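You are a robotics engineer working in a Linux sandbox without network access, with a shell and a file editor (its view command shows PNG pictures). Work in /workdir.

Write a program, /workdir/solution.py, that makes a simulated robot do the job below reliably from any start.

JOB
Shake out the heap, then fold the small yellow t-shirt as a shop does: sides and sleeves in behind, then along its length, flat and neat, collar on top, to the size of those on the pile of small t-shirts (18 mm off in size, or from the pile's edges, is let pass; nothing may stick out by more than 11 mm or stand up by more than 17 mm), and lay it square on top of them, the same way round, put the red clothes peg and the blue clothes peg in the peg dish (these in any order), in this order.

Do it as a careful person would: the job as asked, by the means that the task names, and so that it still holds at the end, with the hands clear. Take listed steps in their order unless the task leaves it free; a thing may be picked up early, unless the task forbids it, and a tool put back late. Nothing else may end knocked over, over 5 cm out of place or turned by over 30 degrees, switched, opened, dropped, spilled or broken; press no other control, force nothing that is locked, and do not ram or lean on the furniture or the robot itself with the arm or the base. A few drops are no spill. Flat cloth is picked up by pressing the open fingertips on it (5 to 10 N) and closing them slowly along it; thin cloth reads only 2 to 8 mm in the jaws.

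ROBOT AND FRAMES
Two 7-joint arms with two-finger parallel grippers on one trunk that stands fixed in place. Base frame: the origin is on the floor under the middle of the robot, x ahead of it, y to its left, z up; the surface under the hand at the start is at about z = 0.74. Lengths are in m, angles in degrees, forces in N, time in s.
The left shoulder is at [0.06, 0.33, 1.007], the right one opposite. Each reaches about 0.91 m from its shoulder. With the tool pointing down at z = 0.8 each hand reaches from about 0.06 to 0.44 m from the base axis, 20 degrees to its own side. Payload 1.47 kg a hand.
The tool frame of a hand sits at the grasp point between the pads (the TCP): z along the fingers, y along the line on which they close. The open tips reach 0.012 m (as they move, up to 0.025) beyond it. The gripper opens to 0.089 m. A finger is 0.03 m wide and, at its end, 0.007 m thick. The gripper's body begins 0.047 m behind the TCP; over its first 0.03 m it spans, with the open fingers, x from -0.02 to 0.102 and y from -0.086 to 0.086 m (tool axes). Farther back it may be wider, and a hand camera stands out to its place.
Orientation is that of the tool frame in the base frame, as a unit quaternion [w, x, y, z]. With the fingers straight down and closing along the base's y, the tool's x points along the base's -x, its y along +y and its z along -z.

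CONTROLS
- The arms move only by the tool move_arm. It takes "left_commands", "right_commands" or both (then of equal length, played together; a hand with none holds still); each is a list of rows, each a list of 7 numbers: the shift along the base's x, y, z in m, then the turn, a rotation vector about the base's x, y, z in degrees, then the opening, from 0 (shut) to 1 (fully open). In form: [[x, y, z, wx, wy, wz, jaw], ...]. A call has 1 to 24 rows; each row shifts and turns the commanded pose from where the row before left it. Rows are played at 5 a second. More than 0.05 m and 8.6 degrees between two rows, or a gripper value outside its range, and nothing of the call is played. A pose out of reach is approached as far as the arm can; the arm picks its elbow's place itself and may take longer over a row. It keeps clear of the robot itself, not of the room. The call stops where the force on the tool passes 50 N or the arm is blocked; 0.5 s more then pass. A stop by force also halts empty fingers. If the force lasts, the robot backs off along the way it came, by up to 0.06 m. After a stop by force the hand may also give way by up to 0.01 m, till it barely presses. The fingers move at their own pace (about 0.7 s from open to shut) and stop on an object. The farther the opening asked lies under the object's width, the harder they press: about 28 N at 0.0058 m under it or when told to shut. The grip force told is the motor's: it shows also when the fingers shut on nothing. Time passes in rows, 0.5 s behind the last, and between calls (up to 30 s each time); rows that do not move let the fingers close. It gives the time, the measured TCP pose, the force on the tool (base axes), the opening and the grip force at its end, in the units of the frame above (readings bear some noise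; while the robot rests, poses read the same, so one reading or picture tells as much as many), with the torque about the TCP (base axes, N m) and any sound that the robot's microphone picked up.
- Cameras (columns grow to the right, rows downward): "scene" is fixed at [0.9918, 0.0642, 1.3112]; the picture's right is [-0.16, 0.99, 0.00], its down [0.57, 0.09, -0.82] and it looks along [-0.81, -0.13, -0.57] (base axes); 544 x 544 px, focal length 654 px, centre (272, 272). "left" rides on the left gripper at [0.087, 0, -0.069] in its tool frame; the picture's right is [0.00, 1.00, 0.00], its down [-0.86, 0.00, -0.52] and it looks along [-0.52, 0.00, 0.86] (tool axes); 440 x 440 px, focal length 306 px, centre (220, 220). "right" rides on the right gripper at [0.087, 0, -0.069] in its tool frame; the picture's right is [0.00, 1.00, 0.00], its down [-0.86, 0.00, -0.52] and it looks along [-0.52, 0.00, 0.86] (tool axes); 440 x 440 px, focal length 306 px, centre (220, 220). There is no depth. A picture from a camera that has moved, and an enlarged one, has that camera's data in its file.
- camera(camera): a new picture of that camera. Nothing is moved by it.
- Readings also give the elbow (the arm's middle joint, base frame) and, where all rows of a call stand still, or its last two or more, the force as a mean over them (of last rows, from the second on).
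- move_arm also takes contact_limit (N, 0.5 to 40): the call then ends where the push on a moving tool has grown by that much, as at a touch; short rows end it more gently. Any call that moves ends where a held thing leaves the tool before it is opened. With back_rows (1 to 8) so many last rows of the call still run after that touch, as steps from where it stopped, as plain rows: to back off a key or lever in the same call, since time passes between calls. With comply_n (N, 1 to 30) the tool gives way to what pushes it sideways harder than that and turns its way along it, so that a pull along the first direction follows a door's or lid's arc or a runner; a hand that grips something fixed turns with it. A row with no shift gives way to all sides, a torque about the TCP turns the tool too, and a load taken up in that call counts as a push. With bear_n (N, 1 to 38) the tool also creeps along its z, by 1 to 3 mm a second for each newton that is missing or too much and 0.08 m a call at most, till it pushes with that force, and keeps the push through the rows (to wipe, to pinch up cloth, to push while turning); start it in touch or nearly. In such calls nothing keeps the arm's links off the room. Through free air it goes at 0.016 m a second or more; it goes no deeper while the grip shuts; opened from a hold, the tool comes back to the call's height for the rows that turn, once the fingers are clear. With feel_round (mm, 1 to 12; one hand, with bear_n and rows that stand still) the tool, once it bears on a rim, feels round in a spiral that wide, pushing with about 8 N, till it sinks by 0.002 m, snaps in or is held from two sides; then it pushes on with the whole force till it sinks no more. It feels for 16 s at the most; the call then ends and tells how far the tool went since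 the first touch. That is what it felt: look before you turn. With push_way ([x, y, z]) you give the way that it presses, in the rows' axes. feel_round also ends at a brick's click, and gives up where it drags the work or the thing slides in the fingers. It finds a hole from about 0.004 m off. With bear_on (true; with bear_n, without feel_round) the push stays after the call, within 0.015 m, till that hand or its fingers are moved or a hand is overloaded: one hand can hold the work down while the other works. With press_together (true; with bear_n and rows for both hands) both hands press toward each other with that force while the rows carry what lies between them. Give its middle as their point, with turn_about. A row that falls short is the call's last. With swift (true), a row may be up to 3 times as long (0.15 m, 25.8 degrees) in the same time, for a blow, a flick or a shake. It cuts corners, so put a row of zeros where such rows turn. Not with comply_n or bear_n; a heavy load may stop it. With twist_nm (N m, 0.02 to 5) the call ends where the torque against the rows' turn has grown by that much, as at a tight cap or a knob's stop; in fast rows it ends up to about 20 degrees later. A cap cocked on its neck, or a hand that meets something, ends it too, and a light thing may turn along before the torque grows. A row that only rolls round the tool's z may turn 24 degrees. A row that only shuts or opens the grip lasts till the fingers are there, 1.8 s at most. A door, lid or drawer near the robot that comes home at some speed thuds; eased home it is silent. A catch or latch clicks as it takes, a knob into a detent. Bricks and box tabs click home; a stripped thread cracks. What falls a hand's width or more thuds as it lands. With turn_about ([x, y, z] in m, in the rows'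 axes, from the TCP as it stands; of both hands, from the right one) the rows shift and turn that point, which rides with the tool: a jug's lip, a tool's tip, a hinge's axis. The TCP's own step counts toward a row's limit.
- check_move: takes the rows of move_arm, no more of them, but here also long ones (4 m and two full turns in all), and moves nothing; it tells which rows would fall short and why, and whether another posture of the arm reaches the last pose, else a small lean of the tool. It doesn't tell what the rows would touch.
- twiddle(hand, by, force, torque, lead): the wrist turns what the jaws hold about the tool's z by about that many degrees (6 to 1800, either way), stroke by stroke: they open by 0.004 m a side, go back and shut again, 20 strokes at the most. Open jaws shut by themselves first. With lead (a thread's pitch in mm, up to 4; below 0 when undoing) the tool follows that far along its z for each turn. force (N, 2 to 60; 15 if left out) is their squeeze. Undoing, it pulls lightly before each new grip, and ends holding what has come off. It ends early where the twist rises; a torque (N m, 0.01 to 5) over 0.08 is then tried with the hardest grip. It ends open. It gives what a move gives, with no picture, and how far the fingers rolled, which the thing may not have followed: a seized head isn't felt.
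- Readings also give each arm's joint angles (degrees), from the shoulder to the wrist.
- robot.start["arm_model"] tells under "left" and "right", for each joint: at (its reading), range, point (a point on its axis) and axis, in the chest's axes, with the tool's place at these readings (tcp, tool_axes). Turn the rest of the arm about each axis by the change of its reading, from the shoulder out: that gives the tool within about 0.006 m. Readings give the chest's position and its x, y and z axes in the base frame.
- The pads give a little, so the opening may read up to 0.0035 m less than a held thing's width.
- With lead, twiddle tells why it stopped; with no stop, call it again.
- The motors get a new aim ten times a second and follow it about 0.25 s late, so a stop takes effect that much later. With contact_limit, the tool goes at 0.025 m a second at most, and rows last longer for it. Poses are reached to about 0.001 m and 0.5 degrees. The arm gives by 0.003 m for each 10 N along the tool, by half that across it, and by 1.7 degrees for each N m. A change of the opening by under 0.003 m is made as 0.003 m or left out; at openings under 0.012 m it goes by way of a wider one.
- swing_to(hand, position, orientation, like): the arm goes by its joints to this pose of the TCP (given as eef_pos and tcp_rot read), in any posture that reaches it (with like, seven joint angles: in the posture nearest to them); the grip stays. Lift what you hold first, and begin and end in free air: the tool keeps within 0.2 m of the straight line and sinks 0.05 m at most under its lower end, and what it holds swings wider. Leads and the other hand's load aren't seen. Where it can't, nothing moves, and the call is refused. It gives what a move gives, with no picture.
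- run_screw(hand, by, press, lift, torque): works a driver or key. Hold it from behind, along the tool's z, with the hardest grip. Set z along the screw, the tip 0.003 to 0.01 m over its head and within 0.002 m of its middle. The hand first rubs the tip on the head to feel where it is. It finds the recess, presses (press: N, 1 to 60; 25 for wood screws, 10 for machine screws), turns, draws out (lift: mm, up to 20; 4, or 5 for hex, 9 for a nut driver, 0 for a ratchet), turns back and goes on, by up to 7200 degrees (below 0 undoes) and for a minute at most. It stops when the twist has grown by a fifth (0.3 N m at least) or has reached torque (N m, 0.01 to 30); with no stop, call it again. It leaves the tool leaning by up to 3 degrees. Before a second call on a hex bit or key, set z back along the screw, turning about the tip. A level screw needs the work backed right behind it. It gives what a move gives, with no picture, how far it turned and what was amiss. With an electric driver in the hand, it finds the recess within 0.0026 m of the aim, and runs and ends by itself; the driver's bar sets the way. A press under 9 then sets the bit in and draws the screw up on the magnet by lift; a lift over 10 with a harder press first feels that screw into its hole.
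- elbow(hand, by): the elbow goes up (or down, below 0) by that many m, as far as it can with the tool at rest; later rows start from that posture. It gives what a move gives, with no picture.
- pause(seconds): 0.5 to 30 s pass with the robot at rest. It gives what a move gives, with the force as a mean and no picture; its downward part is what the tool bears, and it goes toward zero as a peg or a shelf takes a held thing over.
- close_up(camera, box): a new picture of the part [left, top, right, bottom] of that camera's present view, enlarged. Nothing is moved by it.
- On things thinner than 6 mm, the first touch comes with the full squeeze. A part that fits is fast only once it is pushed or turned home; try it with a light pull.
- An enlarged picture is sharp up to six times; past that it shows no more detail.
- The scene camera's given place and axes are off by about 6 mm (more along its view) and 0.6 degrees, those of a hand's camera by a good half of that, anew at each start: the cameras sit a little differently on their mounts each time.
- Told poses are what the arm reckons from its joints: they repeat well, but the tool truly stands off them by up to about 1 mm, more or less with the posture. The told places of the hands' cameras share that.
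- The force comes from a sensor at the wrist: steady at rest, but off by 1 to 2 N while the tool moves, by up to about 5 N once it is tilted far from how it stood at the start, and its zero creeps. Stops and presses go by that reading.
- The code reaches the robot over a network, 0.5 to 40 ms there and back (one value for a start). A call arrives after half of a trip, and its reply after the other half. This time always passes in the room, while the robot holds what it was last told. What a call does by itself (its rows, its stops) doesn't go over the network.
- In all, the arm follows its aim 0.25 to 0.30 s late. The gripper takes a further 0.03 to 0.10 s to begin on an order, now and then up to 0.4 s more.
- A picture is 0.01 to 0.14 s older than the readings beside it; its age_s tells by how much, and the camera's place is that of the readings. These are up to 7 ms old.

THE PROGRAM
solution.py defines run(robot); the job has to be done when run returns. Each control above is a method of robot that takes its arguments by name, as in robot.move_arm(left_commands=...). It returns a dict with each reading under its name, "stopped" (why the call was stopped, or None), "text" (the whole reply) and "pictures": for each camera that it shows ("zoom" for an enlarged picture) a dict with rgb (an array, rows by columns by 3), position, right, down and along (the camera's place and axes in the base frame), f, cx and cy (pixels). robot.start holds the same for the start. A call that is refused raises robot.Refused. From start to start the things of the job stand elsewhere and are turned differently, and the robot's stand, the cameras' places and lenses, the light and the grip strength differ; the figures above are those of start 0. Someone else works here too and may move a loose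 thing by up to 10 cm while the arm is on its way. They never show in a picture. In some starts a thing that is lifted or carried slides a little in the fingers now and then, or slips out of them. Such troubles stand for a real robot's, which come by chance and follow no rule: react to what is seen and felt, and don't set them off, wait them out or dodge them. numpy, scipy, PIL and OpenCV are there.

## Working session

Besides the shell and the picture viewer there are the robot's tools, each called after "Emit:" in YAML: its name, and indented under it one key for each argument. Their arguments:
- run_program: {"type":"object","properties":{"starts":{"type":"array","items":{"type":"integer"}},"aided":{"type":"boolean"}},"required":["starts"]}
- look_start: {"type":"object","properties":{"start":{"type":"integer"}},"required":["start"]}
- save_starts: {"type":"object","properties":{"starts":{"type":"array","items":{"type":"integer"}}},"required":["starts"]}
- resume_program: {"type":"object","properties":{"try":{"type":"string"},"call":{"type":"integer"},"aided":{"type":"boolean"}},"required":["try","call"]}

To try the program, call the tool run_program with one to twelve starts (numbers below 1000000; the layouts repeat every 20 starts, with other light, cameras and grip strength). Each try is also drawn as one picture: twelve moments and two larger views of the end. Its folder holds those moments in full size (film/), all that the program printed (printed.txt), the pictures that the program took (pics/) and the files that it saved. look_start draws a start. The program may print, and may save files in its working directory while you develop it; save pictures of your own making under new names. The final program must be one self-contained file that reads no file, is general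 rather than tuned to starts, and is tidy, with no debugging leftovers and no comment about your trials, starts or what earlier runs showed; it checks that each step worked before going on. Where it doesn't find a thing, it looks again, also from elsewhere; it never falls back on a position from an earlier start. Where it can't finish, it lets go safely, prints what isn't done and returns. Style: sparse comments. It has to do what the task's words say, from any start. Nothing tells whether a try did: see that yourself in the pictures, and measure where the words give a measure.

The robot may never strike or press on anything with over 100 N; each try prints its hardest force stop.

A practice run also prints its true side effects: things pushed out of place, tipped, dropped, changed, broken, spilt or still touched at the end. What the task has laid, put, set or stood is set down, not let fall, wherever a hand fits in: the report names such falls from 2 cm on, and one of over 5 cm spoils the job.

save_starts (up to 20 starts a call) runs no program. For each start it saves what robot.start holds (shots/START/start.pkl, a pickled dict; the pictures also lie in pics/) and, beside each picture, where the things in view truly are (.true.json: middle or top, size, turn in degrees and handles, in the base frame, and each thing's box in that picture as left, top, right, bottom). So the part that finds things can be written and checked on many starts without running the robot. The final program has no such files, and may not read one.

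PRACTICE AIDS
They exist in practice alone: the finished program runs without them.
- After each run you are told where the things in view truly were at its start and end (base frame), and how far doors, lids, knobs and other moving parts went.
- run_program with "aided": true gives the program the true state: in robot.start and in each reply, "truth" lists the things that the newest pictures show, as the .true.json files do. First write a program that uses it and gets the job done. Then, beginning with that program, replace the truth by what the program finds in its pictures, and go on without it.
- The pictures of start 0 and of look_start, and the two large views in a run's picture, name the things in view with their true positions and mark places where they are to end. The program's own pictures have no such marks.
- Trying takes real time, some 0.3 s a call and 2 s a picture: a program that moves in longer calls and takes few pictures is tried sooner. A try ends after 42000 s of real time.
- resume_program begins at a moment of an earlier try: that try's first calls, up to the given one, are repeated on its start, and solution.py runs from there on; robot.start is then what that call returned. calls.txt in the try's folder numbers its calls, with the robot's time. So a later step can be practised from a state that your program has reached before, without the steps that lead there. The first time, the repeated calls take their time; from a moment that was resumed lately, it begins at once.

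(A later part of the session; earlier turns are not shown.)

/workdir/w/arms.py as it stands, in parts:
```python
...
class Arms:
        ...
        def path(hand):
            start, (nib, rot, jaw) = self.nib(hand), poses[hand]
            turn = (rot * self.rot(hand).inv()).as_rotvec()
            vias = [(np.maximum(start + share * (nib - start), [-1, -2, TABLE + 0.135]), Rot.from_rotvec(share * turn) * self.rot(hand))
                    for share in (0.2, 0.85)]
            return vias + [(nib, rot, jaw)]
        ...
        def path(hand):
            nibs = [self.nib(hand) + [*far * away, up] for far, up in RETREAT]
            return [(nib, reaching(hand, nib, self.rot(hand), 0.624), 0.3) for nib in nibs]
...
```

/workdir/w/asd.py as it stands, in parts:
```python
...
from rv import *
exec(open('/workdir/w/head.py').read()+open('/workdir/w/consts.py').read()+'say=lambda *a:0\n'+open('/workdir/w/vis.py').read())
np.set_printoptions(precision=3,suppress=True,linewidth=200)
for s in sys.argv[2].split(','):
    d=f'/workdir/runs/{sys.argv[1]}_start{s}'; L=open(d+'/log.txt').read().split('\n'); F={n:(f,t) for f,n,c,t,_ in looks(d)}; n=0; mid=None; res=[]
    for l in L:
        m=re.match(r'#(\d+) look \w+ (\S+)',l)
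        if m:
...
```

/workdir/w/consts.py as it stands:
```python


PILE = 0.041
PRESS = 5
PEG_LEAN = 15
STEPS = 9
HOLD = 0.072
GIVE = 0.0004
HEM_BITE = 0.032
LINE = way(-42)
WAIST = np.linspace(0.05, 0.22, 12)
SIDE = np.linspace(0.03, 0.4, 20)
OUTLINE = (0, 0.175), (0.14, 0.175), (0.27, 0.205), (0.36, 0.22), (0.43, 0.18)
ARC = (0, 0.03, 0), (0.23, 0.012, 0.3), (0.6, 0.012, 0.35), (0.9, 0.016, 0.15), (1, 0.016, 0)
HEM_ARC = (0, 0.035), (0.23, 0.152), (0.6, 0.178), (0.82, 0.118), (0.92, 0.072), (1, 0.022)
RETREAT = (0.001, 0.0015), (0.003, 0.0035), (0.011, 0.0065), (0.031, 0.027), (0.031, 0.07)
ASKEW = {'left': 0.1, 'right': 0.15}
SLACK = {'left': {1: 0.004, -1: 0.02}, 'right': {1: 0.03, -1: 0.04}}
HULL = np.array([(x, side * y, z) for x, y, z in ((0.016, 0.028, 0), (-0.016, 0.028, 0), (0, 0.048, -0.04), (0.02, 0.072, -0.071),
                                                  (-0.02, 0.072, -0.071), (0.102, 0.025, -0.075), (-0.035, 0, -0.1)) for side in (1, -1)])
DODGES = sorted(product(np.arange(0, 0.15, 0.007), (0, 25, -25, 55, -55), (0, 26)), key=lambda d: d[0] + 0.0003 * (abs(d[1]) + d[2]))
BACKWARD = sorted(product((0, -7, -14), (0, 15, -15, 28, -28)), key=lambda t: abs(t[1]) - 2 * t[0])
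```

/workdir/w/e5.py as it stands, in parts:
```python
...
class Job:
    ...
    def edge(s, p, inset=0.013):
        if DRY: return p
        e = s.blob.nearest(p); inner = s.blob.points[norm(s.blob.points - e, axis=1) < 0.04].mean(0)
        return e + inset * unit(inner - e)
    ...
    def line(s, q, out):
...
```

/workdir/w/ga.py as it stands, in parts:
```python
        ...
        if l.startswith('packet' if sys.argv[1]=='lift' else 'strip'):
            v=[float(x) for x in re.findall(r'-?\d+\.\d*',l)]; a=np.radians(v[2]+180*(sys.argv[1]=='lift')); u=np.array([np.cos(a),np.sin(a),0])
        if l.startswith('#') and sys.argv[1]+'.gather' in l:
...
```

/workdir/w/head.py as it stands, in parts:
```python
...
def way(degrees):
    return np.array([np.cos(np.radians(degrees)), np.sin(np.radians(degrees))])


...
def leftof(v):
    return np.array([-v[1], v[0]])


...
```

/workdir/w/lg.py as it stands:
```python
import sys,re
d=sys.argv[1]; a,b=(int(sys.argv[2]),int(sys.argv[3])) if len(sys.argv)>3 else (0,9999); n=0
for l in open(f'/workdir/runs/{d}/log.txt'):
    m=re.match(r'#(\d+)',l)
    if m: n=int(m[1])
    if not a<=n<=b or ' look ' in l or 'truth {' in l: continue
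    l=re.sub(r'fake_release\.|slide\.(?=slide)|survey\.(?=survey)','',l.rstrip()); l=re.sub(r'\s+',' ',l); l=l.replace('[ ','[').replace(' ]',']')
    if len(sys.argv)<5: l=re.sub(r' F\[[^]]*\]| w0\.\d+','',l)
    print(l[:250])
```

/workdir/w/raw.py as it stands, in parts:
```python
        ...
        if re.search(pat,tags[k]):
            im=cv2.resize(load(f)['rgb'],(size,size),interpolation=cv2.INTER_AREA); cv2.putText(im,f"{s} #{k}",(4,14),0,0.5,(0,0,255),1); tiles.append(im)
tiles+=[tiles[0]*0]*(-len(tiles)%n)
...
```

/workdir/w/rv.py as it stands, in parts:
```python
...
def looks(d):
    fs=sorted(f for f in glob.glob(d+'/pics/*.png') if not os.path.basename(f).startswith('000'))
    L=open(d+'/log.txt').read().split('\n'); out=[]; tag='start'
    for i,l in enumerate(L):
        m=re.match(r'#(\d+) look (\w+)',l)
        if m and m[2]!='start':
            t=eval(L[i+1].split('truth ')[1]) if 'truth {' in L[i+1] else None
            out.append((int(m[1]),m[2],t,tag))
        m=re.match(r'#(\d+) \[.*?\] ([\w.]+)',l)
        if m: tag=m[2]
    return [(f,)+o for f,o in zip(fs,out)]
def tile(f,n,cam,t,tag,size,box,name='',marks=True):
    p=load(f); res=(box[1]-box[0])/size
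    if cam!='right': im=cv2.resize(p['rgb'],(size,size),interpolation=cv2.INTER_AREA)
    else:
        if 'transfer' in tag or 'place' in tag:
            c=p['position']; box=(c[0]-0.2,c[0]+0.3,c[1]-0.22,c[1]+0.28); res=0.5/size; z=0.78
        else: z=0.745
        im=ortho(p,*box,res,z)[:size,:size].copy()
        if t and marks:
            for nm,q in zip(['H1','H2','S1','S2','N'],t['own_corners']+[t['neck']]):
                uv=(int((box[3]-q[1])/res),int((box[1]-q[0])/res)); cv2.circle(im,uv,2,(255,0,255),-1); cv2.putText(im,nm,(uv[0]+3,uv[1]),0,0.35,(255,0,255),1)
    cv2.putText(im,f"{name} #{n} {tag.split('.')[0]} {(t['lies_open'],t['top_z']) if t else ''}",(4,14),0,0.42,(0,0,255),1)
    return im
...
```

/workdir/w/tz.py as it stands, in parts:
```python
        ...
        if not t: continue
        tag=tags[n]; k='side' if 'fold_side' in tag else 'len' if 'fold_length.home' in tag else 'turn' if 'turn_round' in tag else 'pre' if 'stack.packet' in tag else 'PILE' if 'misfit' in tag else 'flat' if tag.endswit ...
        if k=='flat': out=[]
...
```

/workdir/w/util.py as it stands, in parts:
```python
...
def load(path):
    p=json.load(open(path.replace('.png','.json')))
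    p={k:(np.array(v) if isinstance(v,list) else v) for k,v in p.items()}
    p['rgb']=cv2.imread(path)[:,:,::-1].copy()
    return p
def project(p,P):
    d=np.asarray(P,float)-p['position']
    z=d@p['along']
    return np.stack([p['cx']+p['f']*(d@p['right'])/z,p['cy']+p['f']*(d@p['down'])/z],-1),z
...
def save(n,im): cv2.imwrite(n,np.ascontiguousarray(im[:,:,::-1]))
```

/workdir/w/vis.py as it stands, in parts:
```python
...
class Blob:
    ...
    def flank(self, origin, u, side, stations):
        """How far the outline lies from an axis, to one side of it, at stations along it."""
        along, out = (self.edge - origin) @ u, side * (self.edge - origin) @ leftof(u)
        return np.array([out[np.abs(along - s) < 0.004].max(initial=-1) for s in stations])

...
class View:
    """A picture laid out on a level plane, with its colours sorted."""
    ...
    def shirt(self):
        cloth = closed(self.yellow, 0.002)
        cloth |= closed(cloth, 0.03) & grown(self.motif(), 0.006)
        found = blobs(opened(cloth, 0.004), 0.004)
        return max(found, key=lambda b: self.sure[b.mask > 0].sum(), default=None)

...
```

View /workdir/w/a.png

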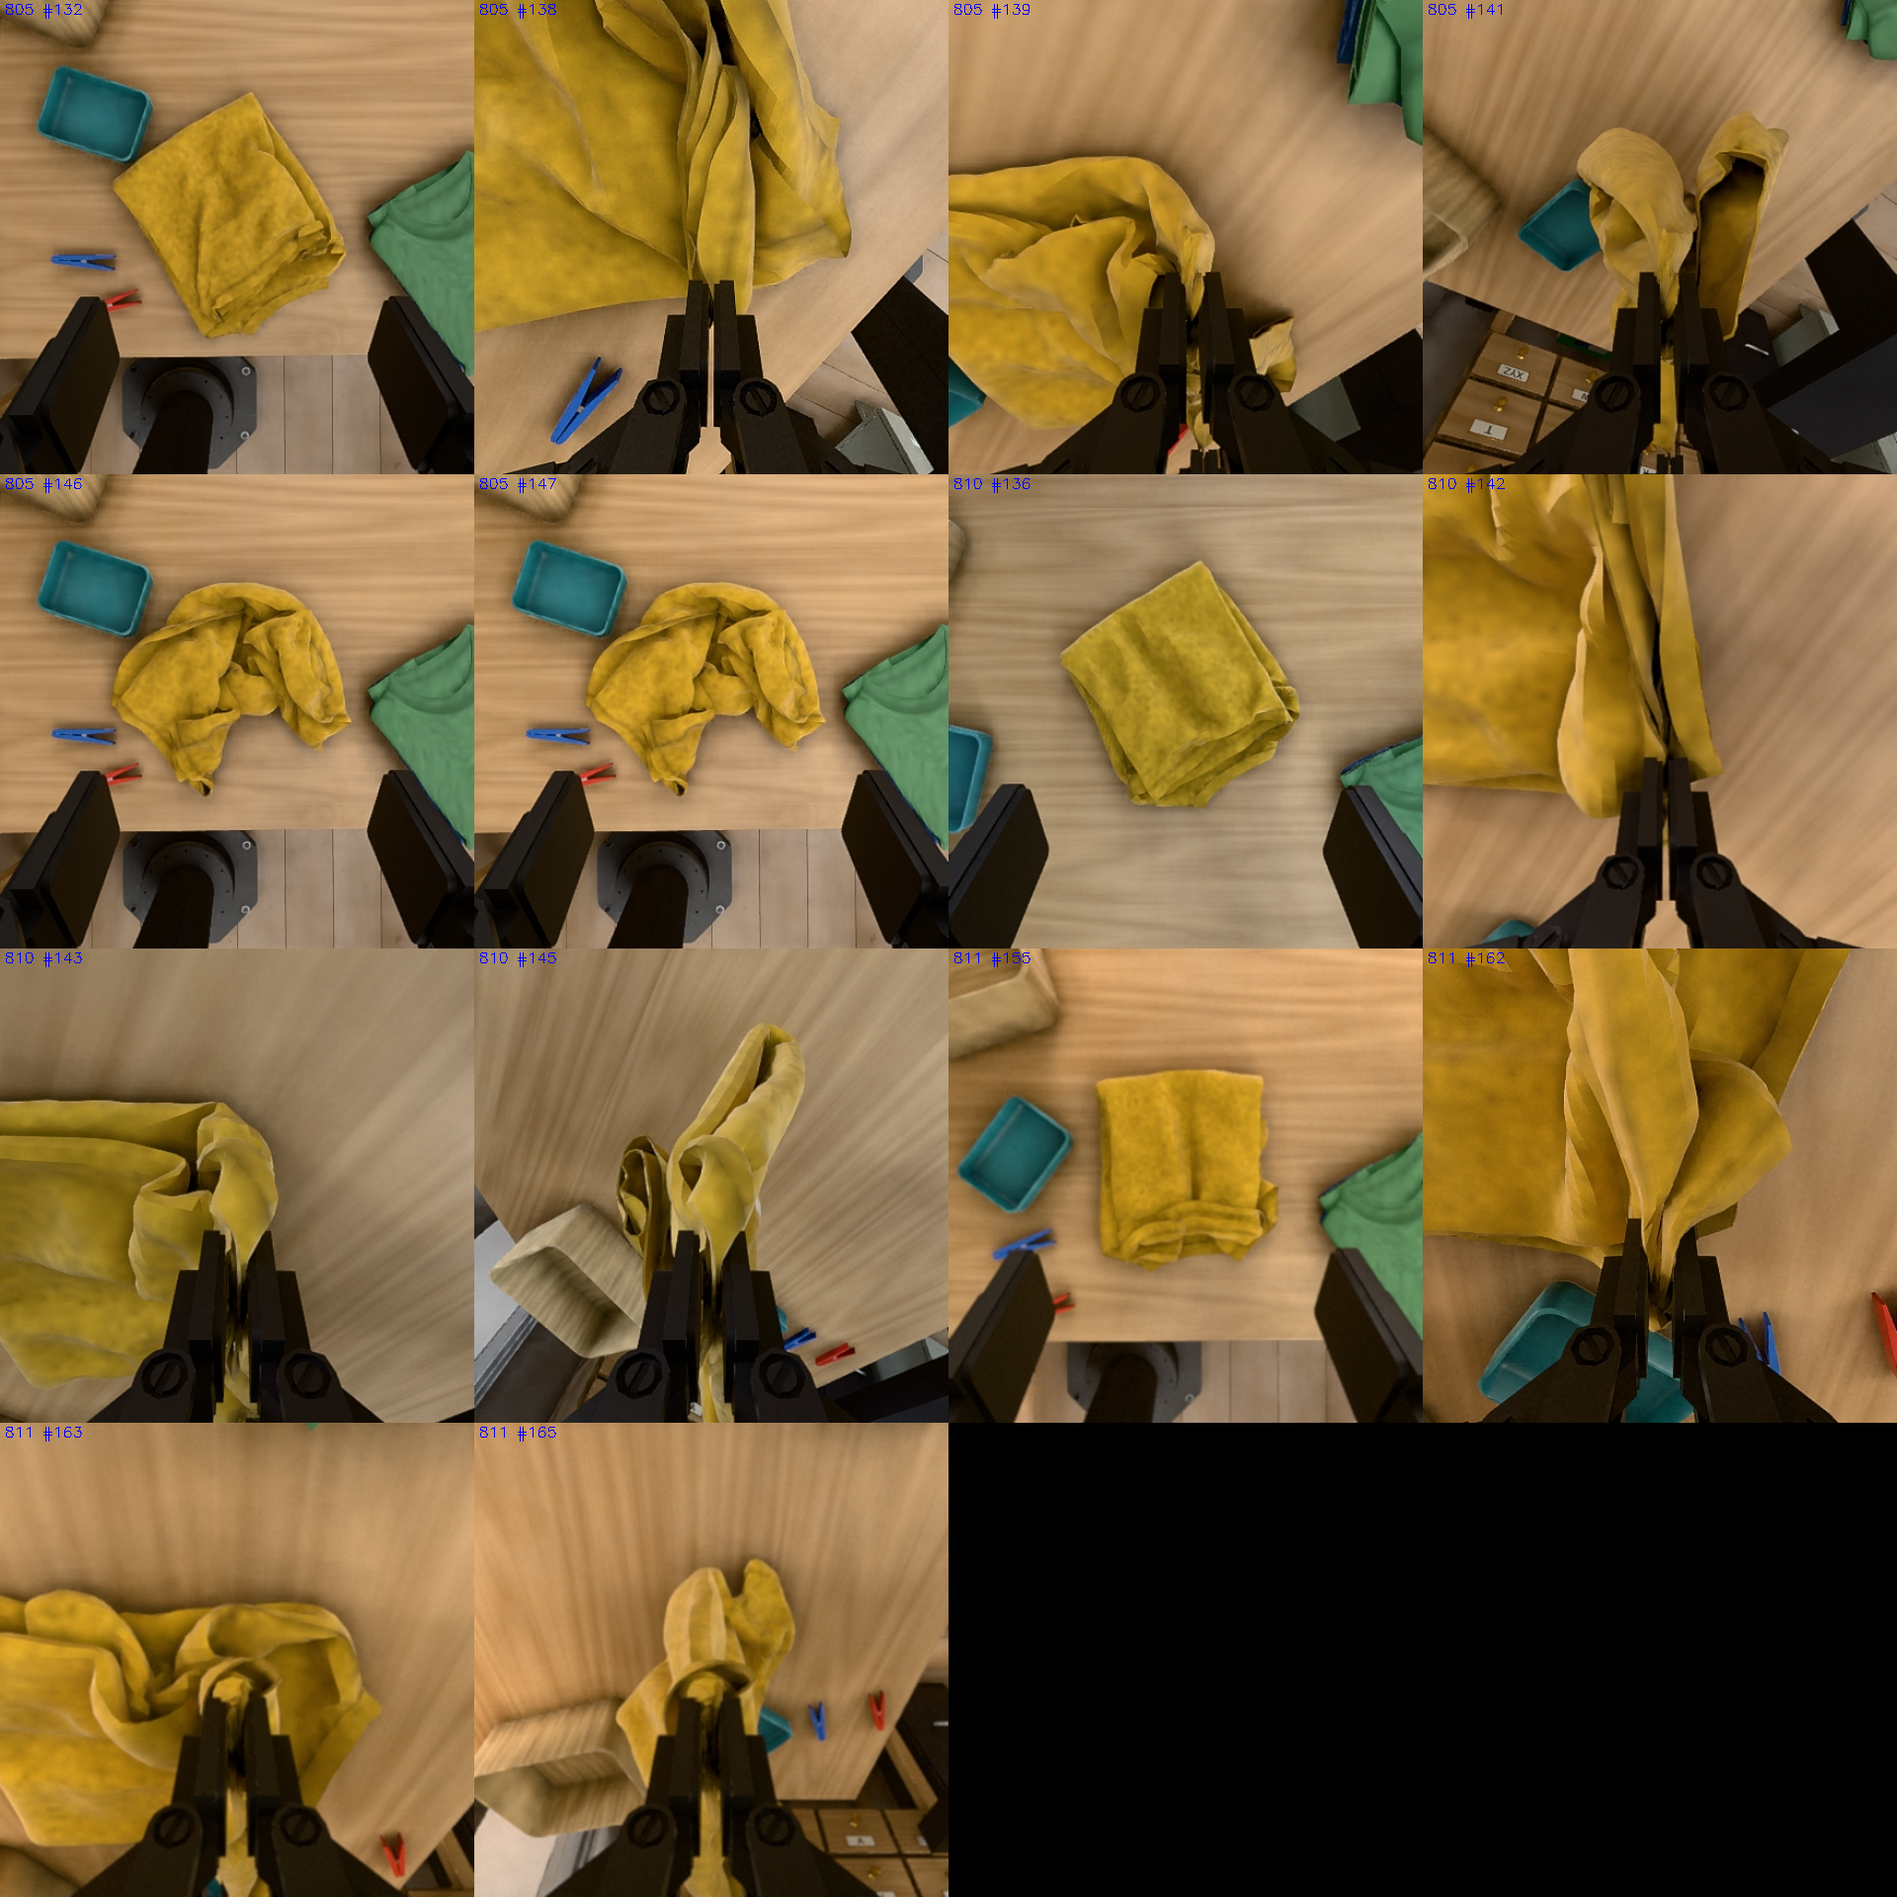

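```bash
cd /workdir; cat > w/el.py <<'E'
import sys; sys.path.insert(0,'/workdir/w')
from rv import *
exec(open('/workdir/w/head.py').read()+open('/workdir/w/consts.py').read()+'say=lambda *a:0\n'+open('/workdir/w/vis.py').read())
np.set_printoptions(precision=3,suppress=True,linewidth=200); tiles=[]; r=0.0009
for s in sys.argv[2].split(','):
    d=f'/workdir/runs/{sys.argv[1]}_start{s}'; L=open(d+'/log.txt').read().split('\n'); F={n:(f,t) for f,n,c,t,_ in looks(d)}; n=0; ks=[]
    for l in L:
        m=re.match(r'#(\d+) look \w+ (\S+)',l)
        if m:
            n=int(m[1])
            if 'lift' in m[2]: ks.append(n)
        if l.startswith('packet') and not ks:
            v=[float(x) for x in re.findall(r'-?\d+\.\d*',l)]; o,u,ns,length=np.array(v[:2]),-way(v[2]),n,v[3]
    o=o-u*length/2; col=[]; sh=View(load(F[ns][0]),0.012).shirt()
    for k in [ns]+ks[:2]:
        p=load(F[k][0]); A,B=np.meshgrid(np.arange(0.26 if k==ns else 0.16,-0.04,-r),np.arange(0.14,-0.14,-r),indexing='ij')
        P=o+A[...,None]*u+B[...,None]*leftof(u); uv,_=project(p,np.dstack([P,np.full(A.shape,0.748 if k==ns else 0.744)]))
        im=cv2.remap(p['rgb'],(uv[...,0]-.5).astype('f4'),(uv[...,1]-.5).astype('f4'),cv2.INTER_LINEAR); top=A[0,0]
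        px=lambda q:(int((0.14-(q-o)@leftof(u))/r),int((top-(q-o)@u)/r))
        for q in sh.edge[::3]: cv2.circle(im,px(q),0,(0,0,255),-1)
        if k==ns:
            t=F[k][1]
            for nm,q in zip(['H','H','S','S','N'],t['own_corners']+[t['neck']]): cv2.putText(im,nm,tuple(np.add(px(np.array(q[:2])),(-4,4)).tolist()),0,0.4,(255,0,255),1)
            for side in (1,-1):
                b=np.median(sh.flank(o+0.12*u,leftof(u),1,side*np.linspace(HOLD-0.012,HOLD+0.012,5))); e=o+0.12*u+side*HOLD*leftof(u)-b*u
                for a in (0.046,-0.025): cv2.line(im,px(e+a*u+0.015*leftof(u)),px(e+a*u-0.015*leftof(u)),(255,0,0),3)
        cv2.putText(im,f'{s} #{k}',(4,14),0,0.5,(0,0,255),1); col.append(im)
    tiles.append(np.vstack(col))
save('/workdir/w/a.png',np.hstack(tiles))
E
rm -f w/a.png; python3 w/el.py 027 805,806,810,811,815,819
```

```text
(no output)
```

View /workdir/w/a.png

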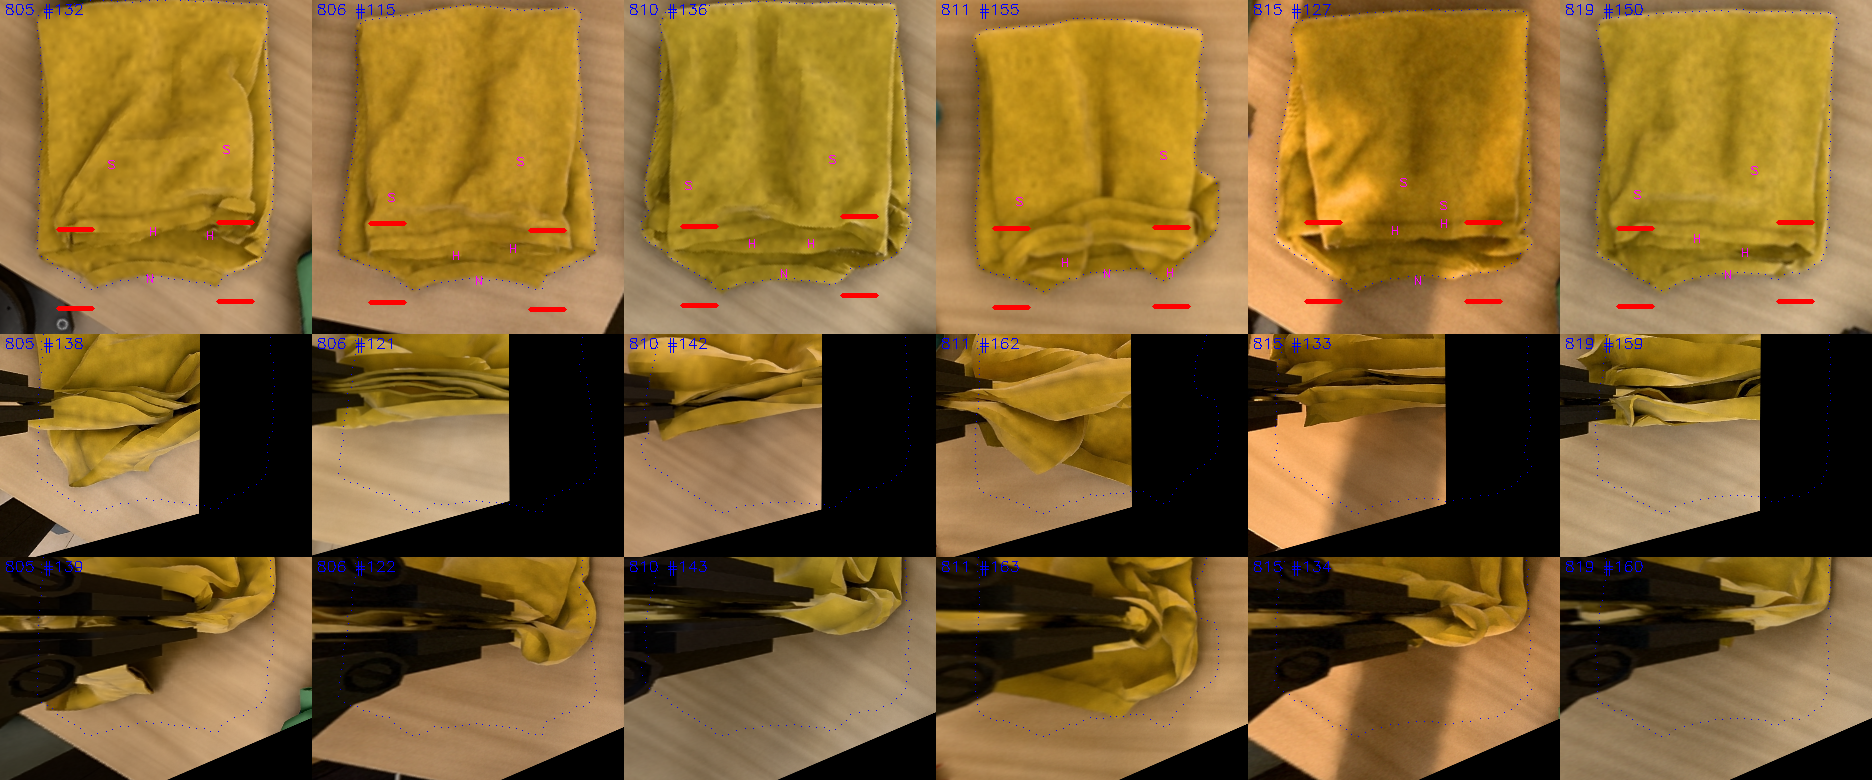

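```bash
cd /workdir; cat w/x1.py; cat w/kin.py; ls runs | grep 026; grep -v "^   thing" runs/026*/log.txt | cut -c1-200 | head -50; ls w/*.py | tr '\n' ' '
```

```text
def run(robot):
    job = Job(robot); arms = job.arms
    for hand in HANDS: arms.swing(hand, *job.rest[hand][:2])
    for turn, mid, roll in ((20, (0.53, -0.17), 8), (0, (0.38, -0.25), 6)):
        u = way(turn); mid = np.array(mid)
        for ll, lr in ((22, -4), (14, -4), (8, -4), (4, -4), (0, 0), (8, -8)):
            rots = {h: tilt(turn, roll) * facing(turn - 90, lean) for h, lean in zip(HANDS, (ll, lr))}
            pose = lambda d: {h: (at(mid + s * d / 2 * leftof(u), 0.16), rots[h], 0.7) for h, s in zip(HANDS, (1, -1))}
            arms.travel(pose(0.2))
            arms.move({h: [pose(d)[h] for d in np.arange(0.19, 0.115, -0.01)] for h in HANDS})
            print(turn, ll, lr, 'dist', round((arms.nib('left') - arms.nib('right'))[:2] @ leftof(u), 4), [np.round(arms.nib(h) - pose(0.12)[h][0], 3) for h in HANDS], arms.force('left'), arms.now['stopped'], [l[:200] for l in arms.now['text'].split('\n') if 'row' in l and 'stops so' not in l][:2])
import numpy as np, pickle
from scipy.spatial.transform import Rotation as Rot
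def rod(a,t):
    K=np.array([[0,-a[2],a[1]],[a[2],0,-a[0]],[-a[1],a[0],0]])
    return np.eye(3)+np.sin(t)*K+(1-np.cos(t))*K@K
class Kin:
    def __init__(s,m,chest=(0,0,1.007)):
        s.at=np.radians(m['at']); s.rng=np.radians(m['range']); s.pt=np.array(m['point'])+chest
        s.ax=np.array(m['axis']); s.ax/=np.linalg.norm(s.ax,axis=1)[:,None]
        s.tcp=np.array(m['tcp'])+chest; s.R=np.array(m['tool_axes']).T
    def fk(s,q):
        R=np.eye(3); t=np.zeros(3); P=[];A=[]
        for i in range(7):
            p=R@s.pt[i]+t; a=R@s.ax[i]; P.append(p);A.append(a)
            Q=rod(a,q[i]-s.at[i]); R=Q@R; t=Q@(t-p)+p
        return R@s.tcp+t,R@s.R,np.array(P),np.array(A)
    def ik(s,p,R,q,n=60):
        q=q.copy()
        for _ in range(n):
            x,M,P,A=s.fk(q)
            e=np.r_[p-x,0.3*Rot.from_matrix(R@M.T).as_rotvec()]
            if np.linalg.norm(e)<5e-4: break
            J=np.vstack([np.cross(A,x-P).T,0.3*A.T])
            d=J.T@np.linalg.solve(J@J.T+0.002*np.eye(6),e)
            q=np.clip(q+d*min(1,0.3/np.abs(d).max()),s.rng[:,0],s.rng[:,1])
        return q,np.linalg.norm(e)
if __name__=='__main__':
    st=pickle.load(open('/workdir/shots/0/start.pkl','rb'))
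    np.set_printoptions(precision=3,suppress=True,linewidth=150)
    for h in ('left','right'):
        k=Kin(st['arm_model'][h])
        print(h,k.fk(np.zeros(7)))
    k=Kin(st['arm_model']['right'])
    print(k.fk(np.radians([104.8, -94.5, -55.5, 86.9, -97.5, 124.0, -172.1]))[:2])
    R0=np.diag([-1.,1,-1])
    for z in (0.745,0.9,1.1,1.2,1.3,1.4,1.5):
        row=[]
        for tilt in (0,15,30,45,60,90):
            R=Rot.from_rotvec([0,-np.radians(tilt),0]).as_matrix()@R0
            q=k.at; best=0
            for r in np.arange(0.35,1.0,0.01):
                q,e=k.ik(np.array([0.06+r,-0.33,z]),R,q)
                if e<1e-3: best=r
            row.append(best)
        print(z,np.array(row))
026_start5
w/arms.py w/arms_old.py w/arms_v1.py w/arms_v2.py w/arms_v3.py w/arms_v4.py w/arms_v5.py w/arms_v6.py w/asd.py w/consts.py w/consts_v4.py w/consts_v5.py w/consts_v6.py w/dbg.py w/dbg_old.py w/e1.py w/e10.py w/e11.py w/e12.py w/e2.py w/e3.py w/e4.py w/e5.py w/e6.py w/e7.py w/e8.py w/e9.py w/el.py w/ends.py w/ev.py w/fake.py w/feas.py w/fin.py w/fl.py w/ga.py w/head.py w/head_v2.py w/head_v3.py w/head_v4.py w/head_v5.py w/head_v6.py w/hm.py w/job.py w/job_v1.py w/job_v2.py w/job_v3.py w/job_v4.py w/job_v5.py w/job_v6.py w/kin.py w/last.py w/lat.py w/lay.py w/lg.py w/lib0.py w/lib1.py w/lib2.py w/mock.py w/mock2.py w/mock3.py w/ov.py w/pf.py w/pk.py w/raw.py w/room.py w/room2.py w/rowsview.py w/rv.py w/seg0.py w/segt.py w/seq.py w/sf.py w/sheet.py w/short.py w/st.py w/strip.py w/stt.py w/t1.py w/t_survey.py w/tail.py w/tri.py w/tw.py w/tz.py w/util.py w/var.py w/vis.py w/vis_old.py w/vis_v1.py w/vis_v5.py w/vis_v6.py w/x1.py 
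```

```bash
cd /workdir; cat runs/026_start5/printed.txt | cut -c1-220; python3 - <<'E'
import pickle,numpy as np
np.set_printoptions(precision=3,suppress=True,linewidth=150)
st=pickle.load(open('/workdir/shots/0/start.pkl','rb'))
for k,v in st['arm_model']['left'].items(): print(k,np.array(v).tolist())
print(st['arm_model']['right']['range'])
E
for s in 805 810 815; do python3 w/lg.py 027_start$s 60 200 | grep -E "gather|hem_over|lift|lay_on" | cut -c1-190 | sed 's/dev_shirt.//; s/ T\[[^]]*\]//g' | grep -vE "travel|release"; done; ls runs/027_start805/film | head -20
```

```text
20 22 -4 dist 0.121 [array([-0.001,  0.   ,  0.   ]), array([ 0.001, -0.001,  0.001])] [ 0.7 -0.4 -1. ] None []
20 14 -4 dist 0.1215 [array([ 0.   , -0.   ,  0.001]), array([ 0.   , -0.002,  0.   ])] [-1.6  3.1 -0.5] None []
20 8 -4 dist 0.1308 [array([ 0.   ,  0.002, -0.002]), array([ 0.003, -0.008,  0.001])] [-6.6 12.1 -0.3] None []
20 4 -4 dist 0.1374 [array([ 0.001,  0.006, -0.002]), array([ 0.004, -0.012,  0.001])] [-8.9 17.6  1. ] None []
20 0 0 dist 0.1478 [array([ 0.001,  0.01 , -0.003]), array([ 0.006, -0.017,  0.001])] [-14.3  28.6   0.5] None []
20 8 -8 dist 0.1264 [array([-0.   ,  0.002, -0.001]), array([ 0.001, -0.004,  0.001])] [-3.7  7.5 -0.3] None []
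0 22 -4 dist 0.1199 [array([ 0.001, -0.001,  0.   ]), array([-0.   , -0.001, -0.   ])] [ 0.9  0.  -1. ] None []
0 14 -4 dist 0.1221 [array([ 0.001,  0.001, -0.001]), array([ 0.   , -0.001,  0.   ])] [ 0.   4.4 -1. ] None []
0 8 -4 dist 0.1293 [array([ 0.003,  0.005, -0.002]), array([ 0.001, -0.004,  0.001])] [-1.6 15.5  0.1] None []
0 4 -4 dist 0.1342 [array([ 0.004,  0.008, -0.002]), array([ 0.001, -0.006,  0.001])] [-2.4 24.   0.3] None []
0 0 0 dist 0.1455 [array([ 0.006,  0.016, -0.003]), array([ 0.003, -0.009,  0.   ])] [-5.5 38.1  1.1] None []
0 8 -8 dist 0.1242 [array([ 0.001,  0.003, -0.001]), array([ 0.001, -0.002, -0.001])] [-0.6  8.6 -0.4] None []
at [39.36, -15.57, -14.43, 121.72, -3.98, 73.42, -153.41]
range [[-175.0, 175.0], [-116.0, 118.0], [-175.0, 175.0], [-3.0, 181.0], [-175.0, 175.0], [-95.0, 178.0], [-175.0, 175.0]]
point [[0.06, 0.33, 0.0], [0.06, 0.33, 0.0], [-0.0008, 0.3799, 0.2822], [0.0453, 0.3589, 0.2959], [0.3611, 0.207, 0.2722], [0.3611, 0.207, 0.2722], [0.429, 0.173, 0.1753]]
axis [[0.0, 0.0, -1.0], [0.6342, 0.7732, 0.0], [0.2076, -0.1702, -0.9633], [0.4286, 0.901, -0.0669], [-0.8571, 0.4289, 0.2854], [0.4474, 0.8943, -0.0003], [0.0001, 0.0003, 1.0]]
slides [False, False, False, False, False, False, False]
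tcp [0.429, 0.1729, 0.0255]
tool_axes [[-1.0, -0.0001, 0.0001], [-0.0001, 1.0, -0.0003], [-0.0001, -0.0003, -1.0]]
[[-175.0, 175.0], [-116.0, 118.0], [-175.0, 175.0], [-3.0, 181.0], [-175.0, 175.0], [-95.0, 178.0], [-175.0, 175.0]]
#95 [175.4s/4057] fold_length.gather l:[0.461 -0.161 0.77] J[30 44 23 94 -15 39 -35] r:[0.447 -0.31 0.769] J[28 9 -26 146 22 27 75]
#96 [177.1s/4271] fold_length.gather l:[0.466 -0.161 0.77] J[34 41 18 98 -20 32 -29] r:[0.452 -0.311 0.768] J[28 8 -24 150 27 18 71]
#97 [183.4s/4867] fold_length.gather l:[0.466 -0.161 0.789] J[34 39 19 98 -19 34 -30] r:[0.452 -0.31 0.786] J[29 4 -26 151 21 20 76]
#98 [185.1s/5052] fold_length.hem_over.carry.carry l:[0.292 -0.155 0.799] J[36 25 27 120 -13 30 -20] r:[0.283 -0.305 0.798] J[23 -19 -23 165 -3 47 97]
#99 [188.6s/5299] fold_length.hem_over.carry.carry l:[0.597 -0.164 0.881] J[28 52 23 61 -13 58 -46] r:[0.601 -0.315 0.883] J[24 20 -27 107 18 56 80]
#101 [191.2s/5382] fold_length.hem_over.lay_over.carry.carry l:[0.669 -0.183 0.783] J[26 65 21 62 -16 27 -50] r:[0.681 -0.339 0.785] J[14 44 -22 88 26 54 74]
#134 [249.9s/5977] stack.lift.gather l:[0.434 -0.144 0.769] J[31 38 23 104 -23 32 8] r:[0.517 -0.268 0.767] J[-16 21 21 128 -4 35 67]
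#135 [253.1s/6095] stack.lift.gather l:[0.451 -0.134 0.77] J[43 36 11 104 -37 34 21] r:[0.537 -0.257 0.768] J[-26 22 32 136 6 16 55]
#136 [260.1s/6363] stack.lift.gather l:[0.451 -0.131 0.783] J[42 35 12 104 -36 36 19] r:[0.535 -0.259 0.783] J[-28 19 33 136 7 18 54]
#137 [261.0s/6399] stack.lift.carry.carry l:[0.502 -0.102 0.824] J[23 34 24 100 -16 41 -6] r:[0.588 -0.225 0.824] J[-12 26 24 109 -6 49 72]
#140 [263.1s/6475] stack.lift.carry.carry l:[0.583 -0.052 1.034] J[18 31 25 69 -10 74 -17] r:[0.663 -0.178 1.035] J[-3 32 23 65 -6 84 76]
#142 [265.6s/6548] stack.lift.lay_over.carry.carry l:[0.462 -0.126 0.783] J[28 37 23 103 -21 35 3] r:[0.545 -0.252 0.783] J[-14 23 22 122 -5 39 69]
#100 [171.2s/3763] fold_length.gather l:[0.362 -0.163 0.771] J[77 34 -21 110 28 33 -46] r:[0.376 -0.313 0.769] J[18 -3 -17 160 12 24 74]
#101 [172.7s/3812] fold_length.gather l:[0.362 -0.165 0.769] J[82 34 -24 112 24 28 -42] r:[0.377 -0.314 0.769] J[19 -4 -17 163 16 17 70]
#102 [174.0s/3860] fold_length.gather l:[0.362 -0.164 0.788] J[82 32 -24 112 23 30 -41] r:[0.375 -0.314 0.787] J[16 -9 -16 164 10 22 75]
#103 [175.0s/3894] fold_length.hem_over.carry.carry l:[0.318 -0.169 0.799] J[83 28 -22 114 24 34 -39] r:[0.333 -0.318 0.8] J[12 -17 -14 165 3 35 80]
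#104 [178.5s/4110] fold_length.hem_over.carry.carry l:[0.632 -0.132 0.882] J[49 53 -23 58 29 61 -59] r:[0.652 -0.283 0.881] J[11 29 -10 92 13 60 79]
#106 [181.2s/4419] fold_length.hem_over.lay_over.carry.carry l:[0.72 -0.117 0.782] J[43 65 -17 60 40 31 -76] r:[0.749 -0.271 0.786] J[8 58 -8 59 15 64 80]
#138 [236.0s/5633] stack.lift.gather l:[0.496 -0.159 0.768] J[66 47 -22 89 27 41 -27] r:[0.583 -0.281 0.768] J[-14 30 19 113 -6 41 66]
#139 [238.6s/5746] stack.lift.gather l:[0.513 -0.149 0.769] J[77 50 -33 92 19 34 -18] r:[0.6 -0.272 0.77] J[-22 29 26 121 2 22 56]
#140 [240.4s/5828] stack.lift.gather l:[0.512 -0.146 0.783] J[77 48 -34 92 18 36 -18] r:[0.598 -0.272 0.782] J[-23 28 27 122 3 24 55]
#141 [242.2s/5890] stack.lift.carry.carry l:[0.564 -0.116 0.823] J[58 45 -24 82 26 49 -33] r:[0.652 -0.237 0.824] J[-8 37 19 92 -7 56 70]
#144 [244.9s/5974] stack.lift.carry.carry l:[0.639 -0.065 1.032] J[50 36 -28 64 23 67 -36] r:[0.724 -0.192 1.032] J[-1 37 19 59 -6 76 72]
#146 [248.5s/6081] stack.lay_on_pile.carry.carry l:[0.316 -0.453 1.026] J[85 47 -22 61 23 29 -3] r:[0.376 -0.605 1.032] J[-40 -7 -2 113 2 79 21]
#147 [252.1s/6207] stack.lay_on_pile.carry.carry l:[0.505 -0.362 0.816] J[66 64 -13 61 28 18 -24] r:[0.57 -0.512 0.822] J[-28 27 8 105 0 53 43]
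#90 [159.8s/4412] fold_length.gather l:[0.423 -0.182 0.771] J[31 44 27 95 -18 40 -33] r:[0.398 -0.329 0.769] J[0 0 -1 156 16 23 81]
#91 [161.2s/4488] fold_length.gather l:[0.42 -0.182 0.77] J[34 41 23 100 -23 33 -28] r:[0.396 -0.329 0.768] J[0 -1 0 160 17 18 81]
#92 [167.7s/5162] fold_length.gather l:[0.421 -0.183 0.789] J[33 39 24 99 -22 36 -29] r:[0.395 -0.329 0.787] J[0 -5 0 160 15 22 82]
#93 [169.2s/5290] fold_length.hem_over.carry.carry l:[0.294 -0.166 0.799] J[34 28 31 117 -16 32 -23] r:[0.277 -0.313 0.798] J[-2 -16 2 164 7 50 93]
#94 [172.7s/5398] fold_length.hem_over.carry.carry l:[0.564 -0.197 0.881] J[29 53 27 61 -16 59 -46] r:[0.553 -0.348 0.882] J[-4 10 0 119 8 51 87]
#96 [174.7s/5464] fold_length.hem_over.lay_over.carry.carry l:[0.654 -0.21 0.783] J[26 67 24 62 -21 24 -51] r:[0.653 -0.368 0.786] J[-5 36 -1 97 9 46 85]
#129 [234.8s/6094] stack.lift.gather l:[0.425 -0.14 0.767] J[31 37 23 107 -24 32 9] r:[0.504 -0.266 0.768] J[-11 18 17 132 1 33 64]
#130 [237.4s/6197] stack.lift.gather l:[0.441 -0.13 0.77] J[43 35 11 106 -38 33 22] r:[0.52 -0.258 0.771] J[-21 18 27 139 16 14 48]
#131 [243.3s/6479] stack.lift.gather l:[0.442 -0.127 0.785] J[42 33 12 107 -36 35 20] r:[0.518 -0.257 0.782] J[-21 15 27 139 16 18 48]
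#132 [245.0s/6548] stack.lift.carry.carry l:[0.493 -0.097 0.823] J[23 33 24 103 -16 39 -4] r:[0.572 -0.225 0.824] J[-7 23 18 113 -2 48 70]
#135 [246.8s/6606] stack.lift.carry.carry l:[0.572 -0.049 1.024] J[16 28 26 75 -9 71 -18] r:[0.649 -0.178 1.024] J[-1 31 21 67 -5 85 76]
#137 [250.8s/6749] stack.lay_on_pile.carry.carry l:[0.344 -0.453 1.017] J[58 49 20 60 -30 26 29] r:[0.423 -0.596 1.024] J[-34 -1 -3 108 2 79 21]
#138 [253.7s/6865] stack.lay_on_pile.carry.carry l:[0.518 -0.35 0.818] J[45 65 18 59 -29 23 12] r:[0.601 -0.489 0.823] J[-23 31 6 99 0 55 42]
00_0s.png
01_20s.png
02_45s.png
03_63s.png
04_81s.png
05_102s.png
06_130s.png
07_156s.png
08_185s.png
09_220s.png
10_274s.png
11_313s.png
```

```bash
cd /workdir; cat w/e12.py | head -50; sed -n 128,137p runs/027_start805/calls.txt | cut -c1-160; python3 w/lg.py 027_start805 0 9 | grep -E "^(pile|survey)"; python3 w/lg.py 027_start805 104 134 | grep -vE "^#" | cut -c1-200; grep -n "^#13[0-3] " runs/027_start805/log.txt | cut -c1-200
```

```text
WIG = 0.0012
def frame(blob, guess):
    t = np.roll(blob.edge, -6, 0) - np.roll(blob.edge, 6, 0)
    a = np.arctan2(t[:, 1], t[:, 0]); m = np.angle(np.exp(4j * a).sum()) / 4
    for _ in range(3):
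        d = wrap(a - m, np.pi / 2); m += np.mean(d[abs(d) < 0.25])
    u = way(guess + wrap(np.degrees(m) - guess, 90)); v = leftof(u)
    A, B = (blob.edge - blob.centre) @ u, (blob.edge - blob.centre) @ v
    lo, hi = np.median(A[(A < 0) & (abs(B) < 0.08)]), np.percentile(A[(A > 0) & (abs(B) < 0.09)], 75)
    r, l = np.median(B[(B < 0) & (abs(A) < 0.08)]), np.median(B[(B > 0) & (abs(A) < 0.08)])
    c = blob.centre + (lo + hi) / 2 * u + (r + l) / 2 * v
    say('frame', c, angle(u), hi - lo, l - r)
    return c, u, hi - lo, l - r
class X:
    def __init__(s, robot):
        s.robot = robot; s.a = Arms(robot); loglook(robot.start, 'start'); say('clock', time.time())
        s.pc = np.array([0.421, -0.639]); s.pu = way(-10); s.pv = leftof(s.pu)
    def look(s, cam='right'):
        r = s.robot.camera(camera=cam); loglook(r, cam); return r['pictures'][cam]
    def stereo(s, c, z=0.):
        R = facing(0, 31.3); cam = R.apply([0.087, 0, -0.069 - NIB])
        s.a.move({'right': [(at(c + [-0.03, -0.06], 0.33 + z) - cam, R, 1.)]}, 0.11); p = s.look()
        s.a.move({'right': [(at(c + [-0.03, 0.06], 0.33 + z) - cam, R, 1.)]}, 0.11); p = s.look()
        s.blob = View(p, TABLE + 0.016 + z).shirt()
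    def go(s, stops, step=0.03):
        s.a.move({'right': [(p, reaching('right', p, facing(h))) for p, h in stops]}, step)
    def slide(s, c, h, stops, force=3.5):
        a = s.a
        a.move({'right': [(at(c, 0.10), facing(h), 1.)]}, 0.1)
        a.move({'right': [(at(c, 0.05), facing(h)), (at(c, 0.015), facing(h)), (at(c, 0.002), facing(h)), (at(c, -0.003), facing(h))]})
        z = a.nib('right')[2] - TABLE
        a.move({'right': [(at(p, z), facing(t)) for p, t in stops]}, 0.045, bear_n=force)
        a.move({'right': [(a.nib('right') + 0.02 * UP,), (a.nib('right') + 0.065 * UP,)]})
    def over(s, c, u, L, H=0.09):
        a = s.a; pu = s.pu; h = angle(pu) - 90
        f = c - (L / 2 - 0.012) * u
        a.pinch({'right': (f, angle(u) - 90)}, 0.04, lift=0.015)
        Q = lambda x, z: (at(s.pc + x * pu, z), h)
        s.go([(at(f + 0.005 * pu, 0.05), h), (at(f + 0.008 * pu, H), h), Q(0.06, H), Q(-0.02, H), Q(-0.095, H - 0.005), Q(-0.112, 0.056)], 0.04)
        a.release(['right'], -pu)
        s.stereo(s.pc - 0.02 * pu, 0.04)
    def flip(s, f, u, L):
        a = s.a; v = leftof(u); pts = {'left': 0.072, 'right': -0.072}
        a.pinch({h: (f + 0.012 * u + l * v, angle(u) + (90 if h == 'left' else -90)) for h, l in pts.items()}, lift=0.015)
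        o = f - 0.06 * u
        go = lambda stops, step: a.carry({h: [at(o + x * u + l * v, z) for x, z in stops] for h, l in pts.items()}, step)
        go([(0.02, 0.10), (-0.03, 0.19), (-0.03, L + 0.02)], 0.045); s.look('scene')
        go([(0.02, L + 0.005), (0.11, L - 0.05), (0.2, 0.11), (L, 0.04), (L + 0.01, 0.018)], 0.04)
        a.release(HANDS, u)
        return o + (L / 2 + 0.01) * u
128 242.7 s move_arm
129 244.4 s elbow
130 244.4 s camera
131 246.1 s move_arm
132 246.1 s camera
133 248.5 s move_arm
134 249.9 s move_arm
135 253.1 s move_arm
136 260.1 s move_arm
137 261.0 s move_arm
strip [0.492 -0.257] -2.0158 0.2601 [-2. 0.2 0.212 0.21 0.208 0.208 0.208 0.212 0.216 0.214 0.214 0.214 0.214 0.204 0.128 -2. -2. -2. -2. -2.]
packet [0.619 -0.264] -0.7123 0.2533 0.2074
pile [0.608 -0.65] 2.8219 [0.248 0.216]
berth [0.521 -0.44] 30 [0.566 -0.15] 30 0.0242
SLIDE [0.619 -0.264] [-0.053 0.057] -74.6438 0.0
packet [0.57 -0.209] -75.1635 0.2535 0.2093
SLIDE [0.57 -0.209] [-0.004 0.059] -74.8365 0.0
packet [0.57 -0.149] -148.8487 0.2557 0.2087
push (0, 15) (array([0.638, -0.756]), np.float64(92.82185973694641)) to [0.522 -0.44] 30.0
 > right hand out of reach, approached as far as the arm can: row 1
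 thing small folded green t-shirt [0.522, -0.44, 0.771] -58.0 0
 thing small folded blue t-shirt [0.524, -0.446, 0.75] -61.0 0
pile [0.524 -0.442] 30.8504 [0.248 0.216]
packet [0.569 -0.15] -148.7944 0.2594 0.208
 seat {'left': (-0.0022, np.float64(0.006991871194068855)), 'right': (-0.0022, np.float64(0.005863247461505905))}
213:#130 look right dev_shirt.stack.push_pile.find_pile.find.peek.look
218:#131 [246.1s/5945] dev_shirt.stack.packet.find.peek.travel r:[ 0.511 -0.149  1.048] F[0.6 0.4 0.5] w0.0887 J[ -6 -21  29 134  -4  36  27]
219:#132 look right dev_shirt.stack.packet.find.peek.look
222:#133 [248.5s/5953] dev_shirt.stack.lift.gather.travel l:[ 0.435 -0.143  0.834] F[ 0.  -0.5  0.3] T[ 0.06 -0.01  0.  ] w0.0648 J[ 28  31  27 104 -19  40   5] r:[ 0.518 -0.267  0.832] F[ 0.1  0.5 -0
```

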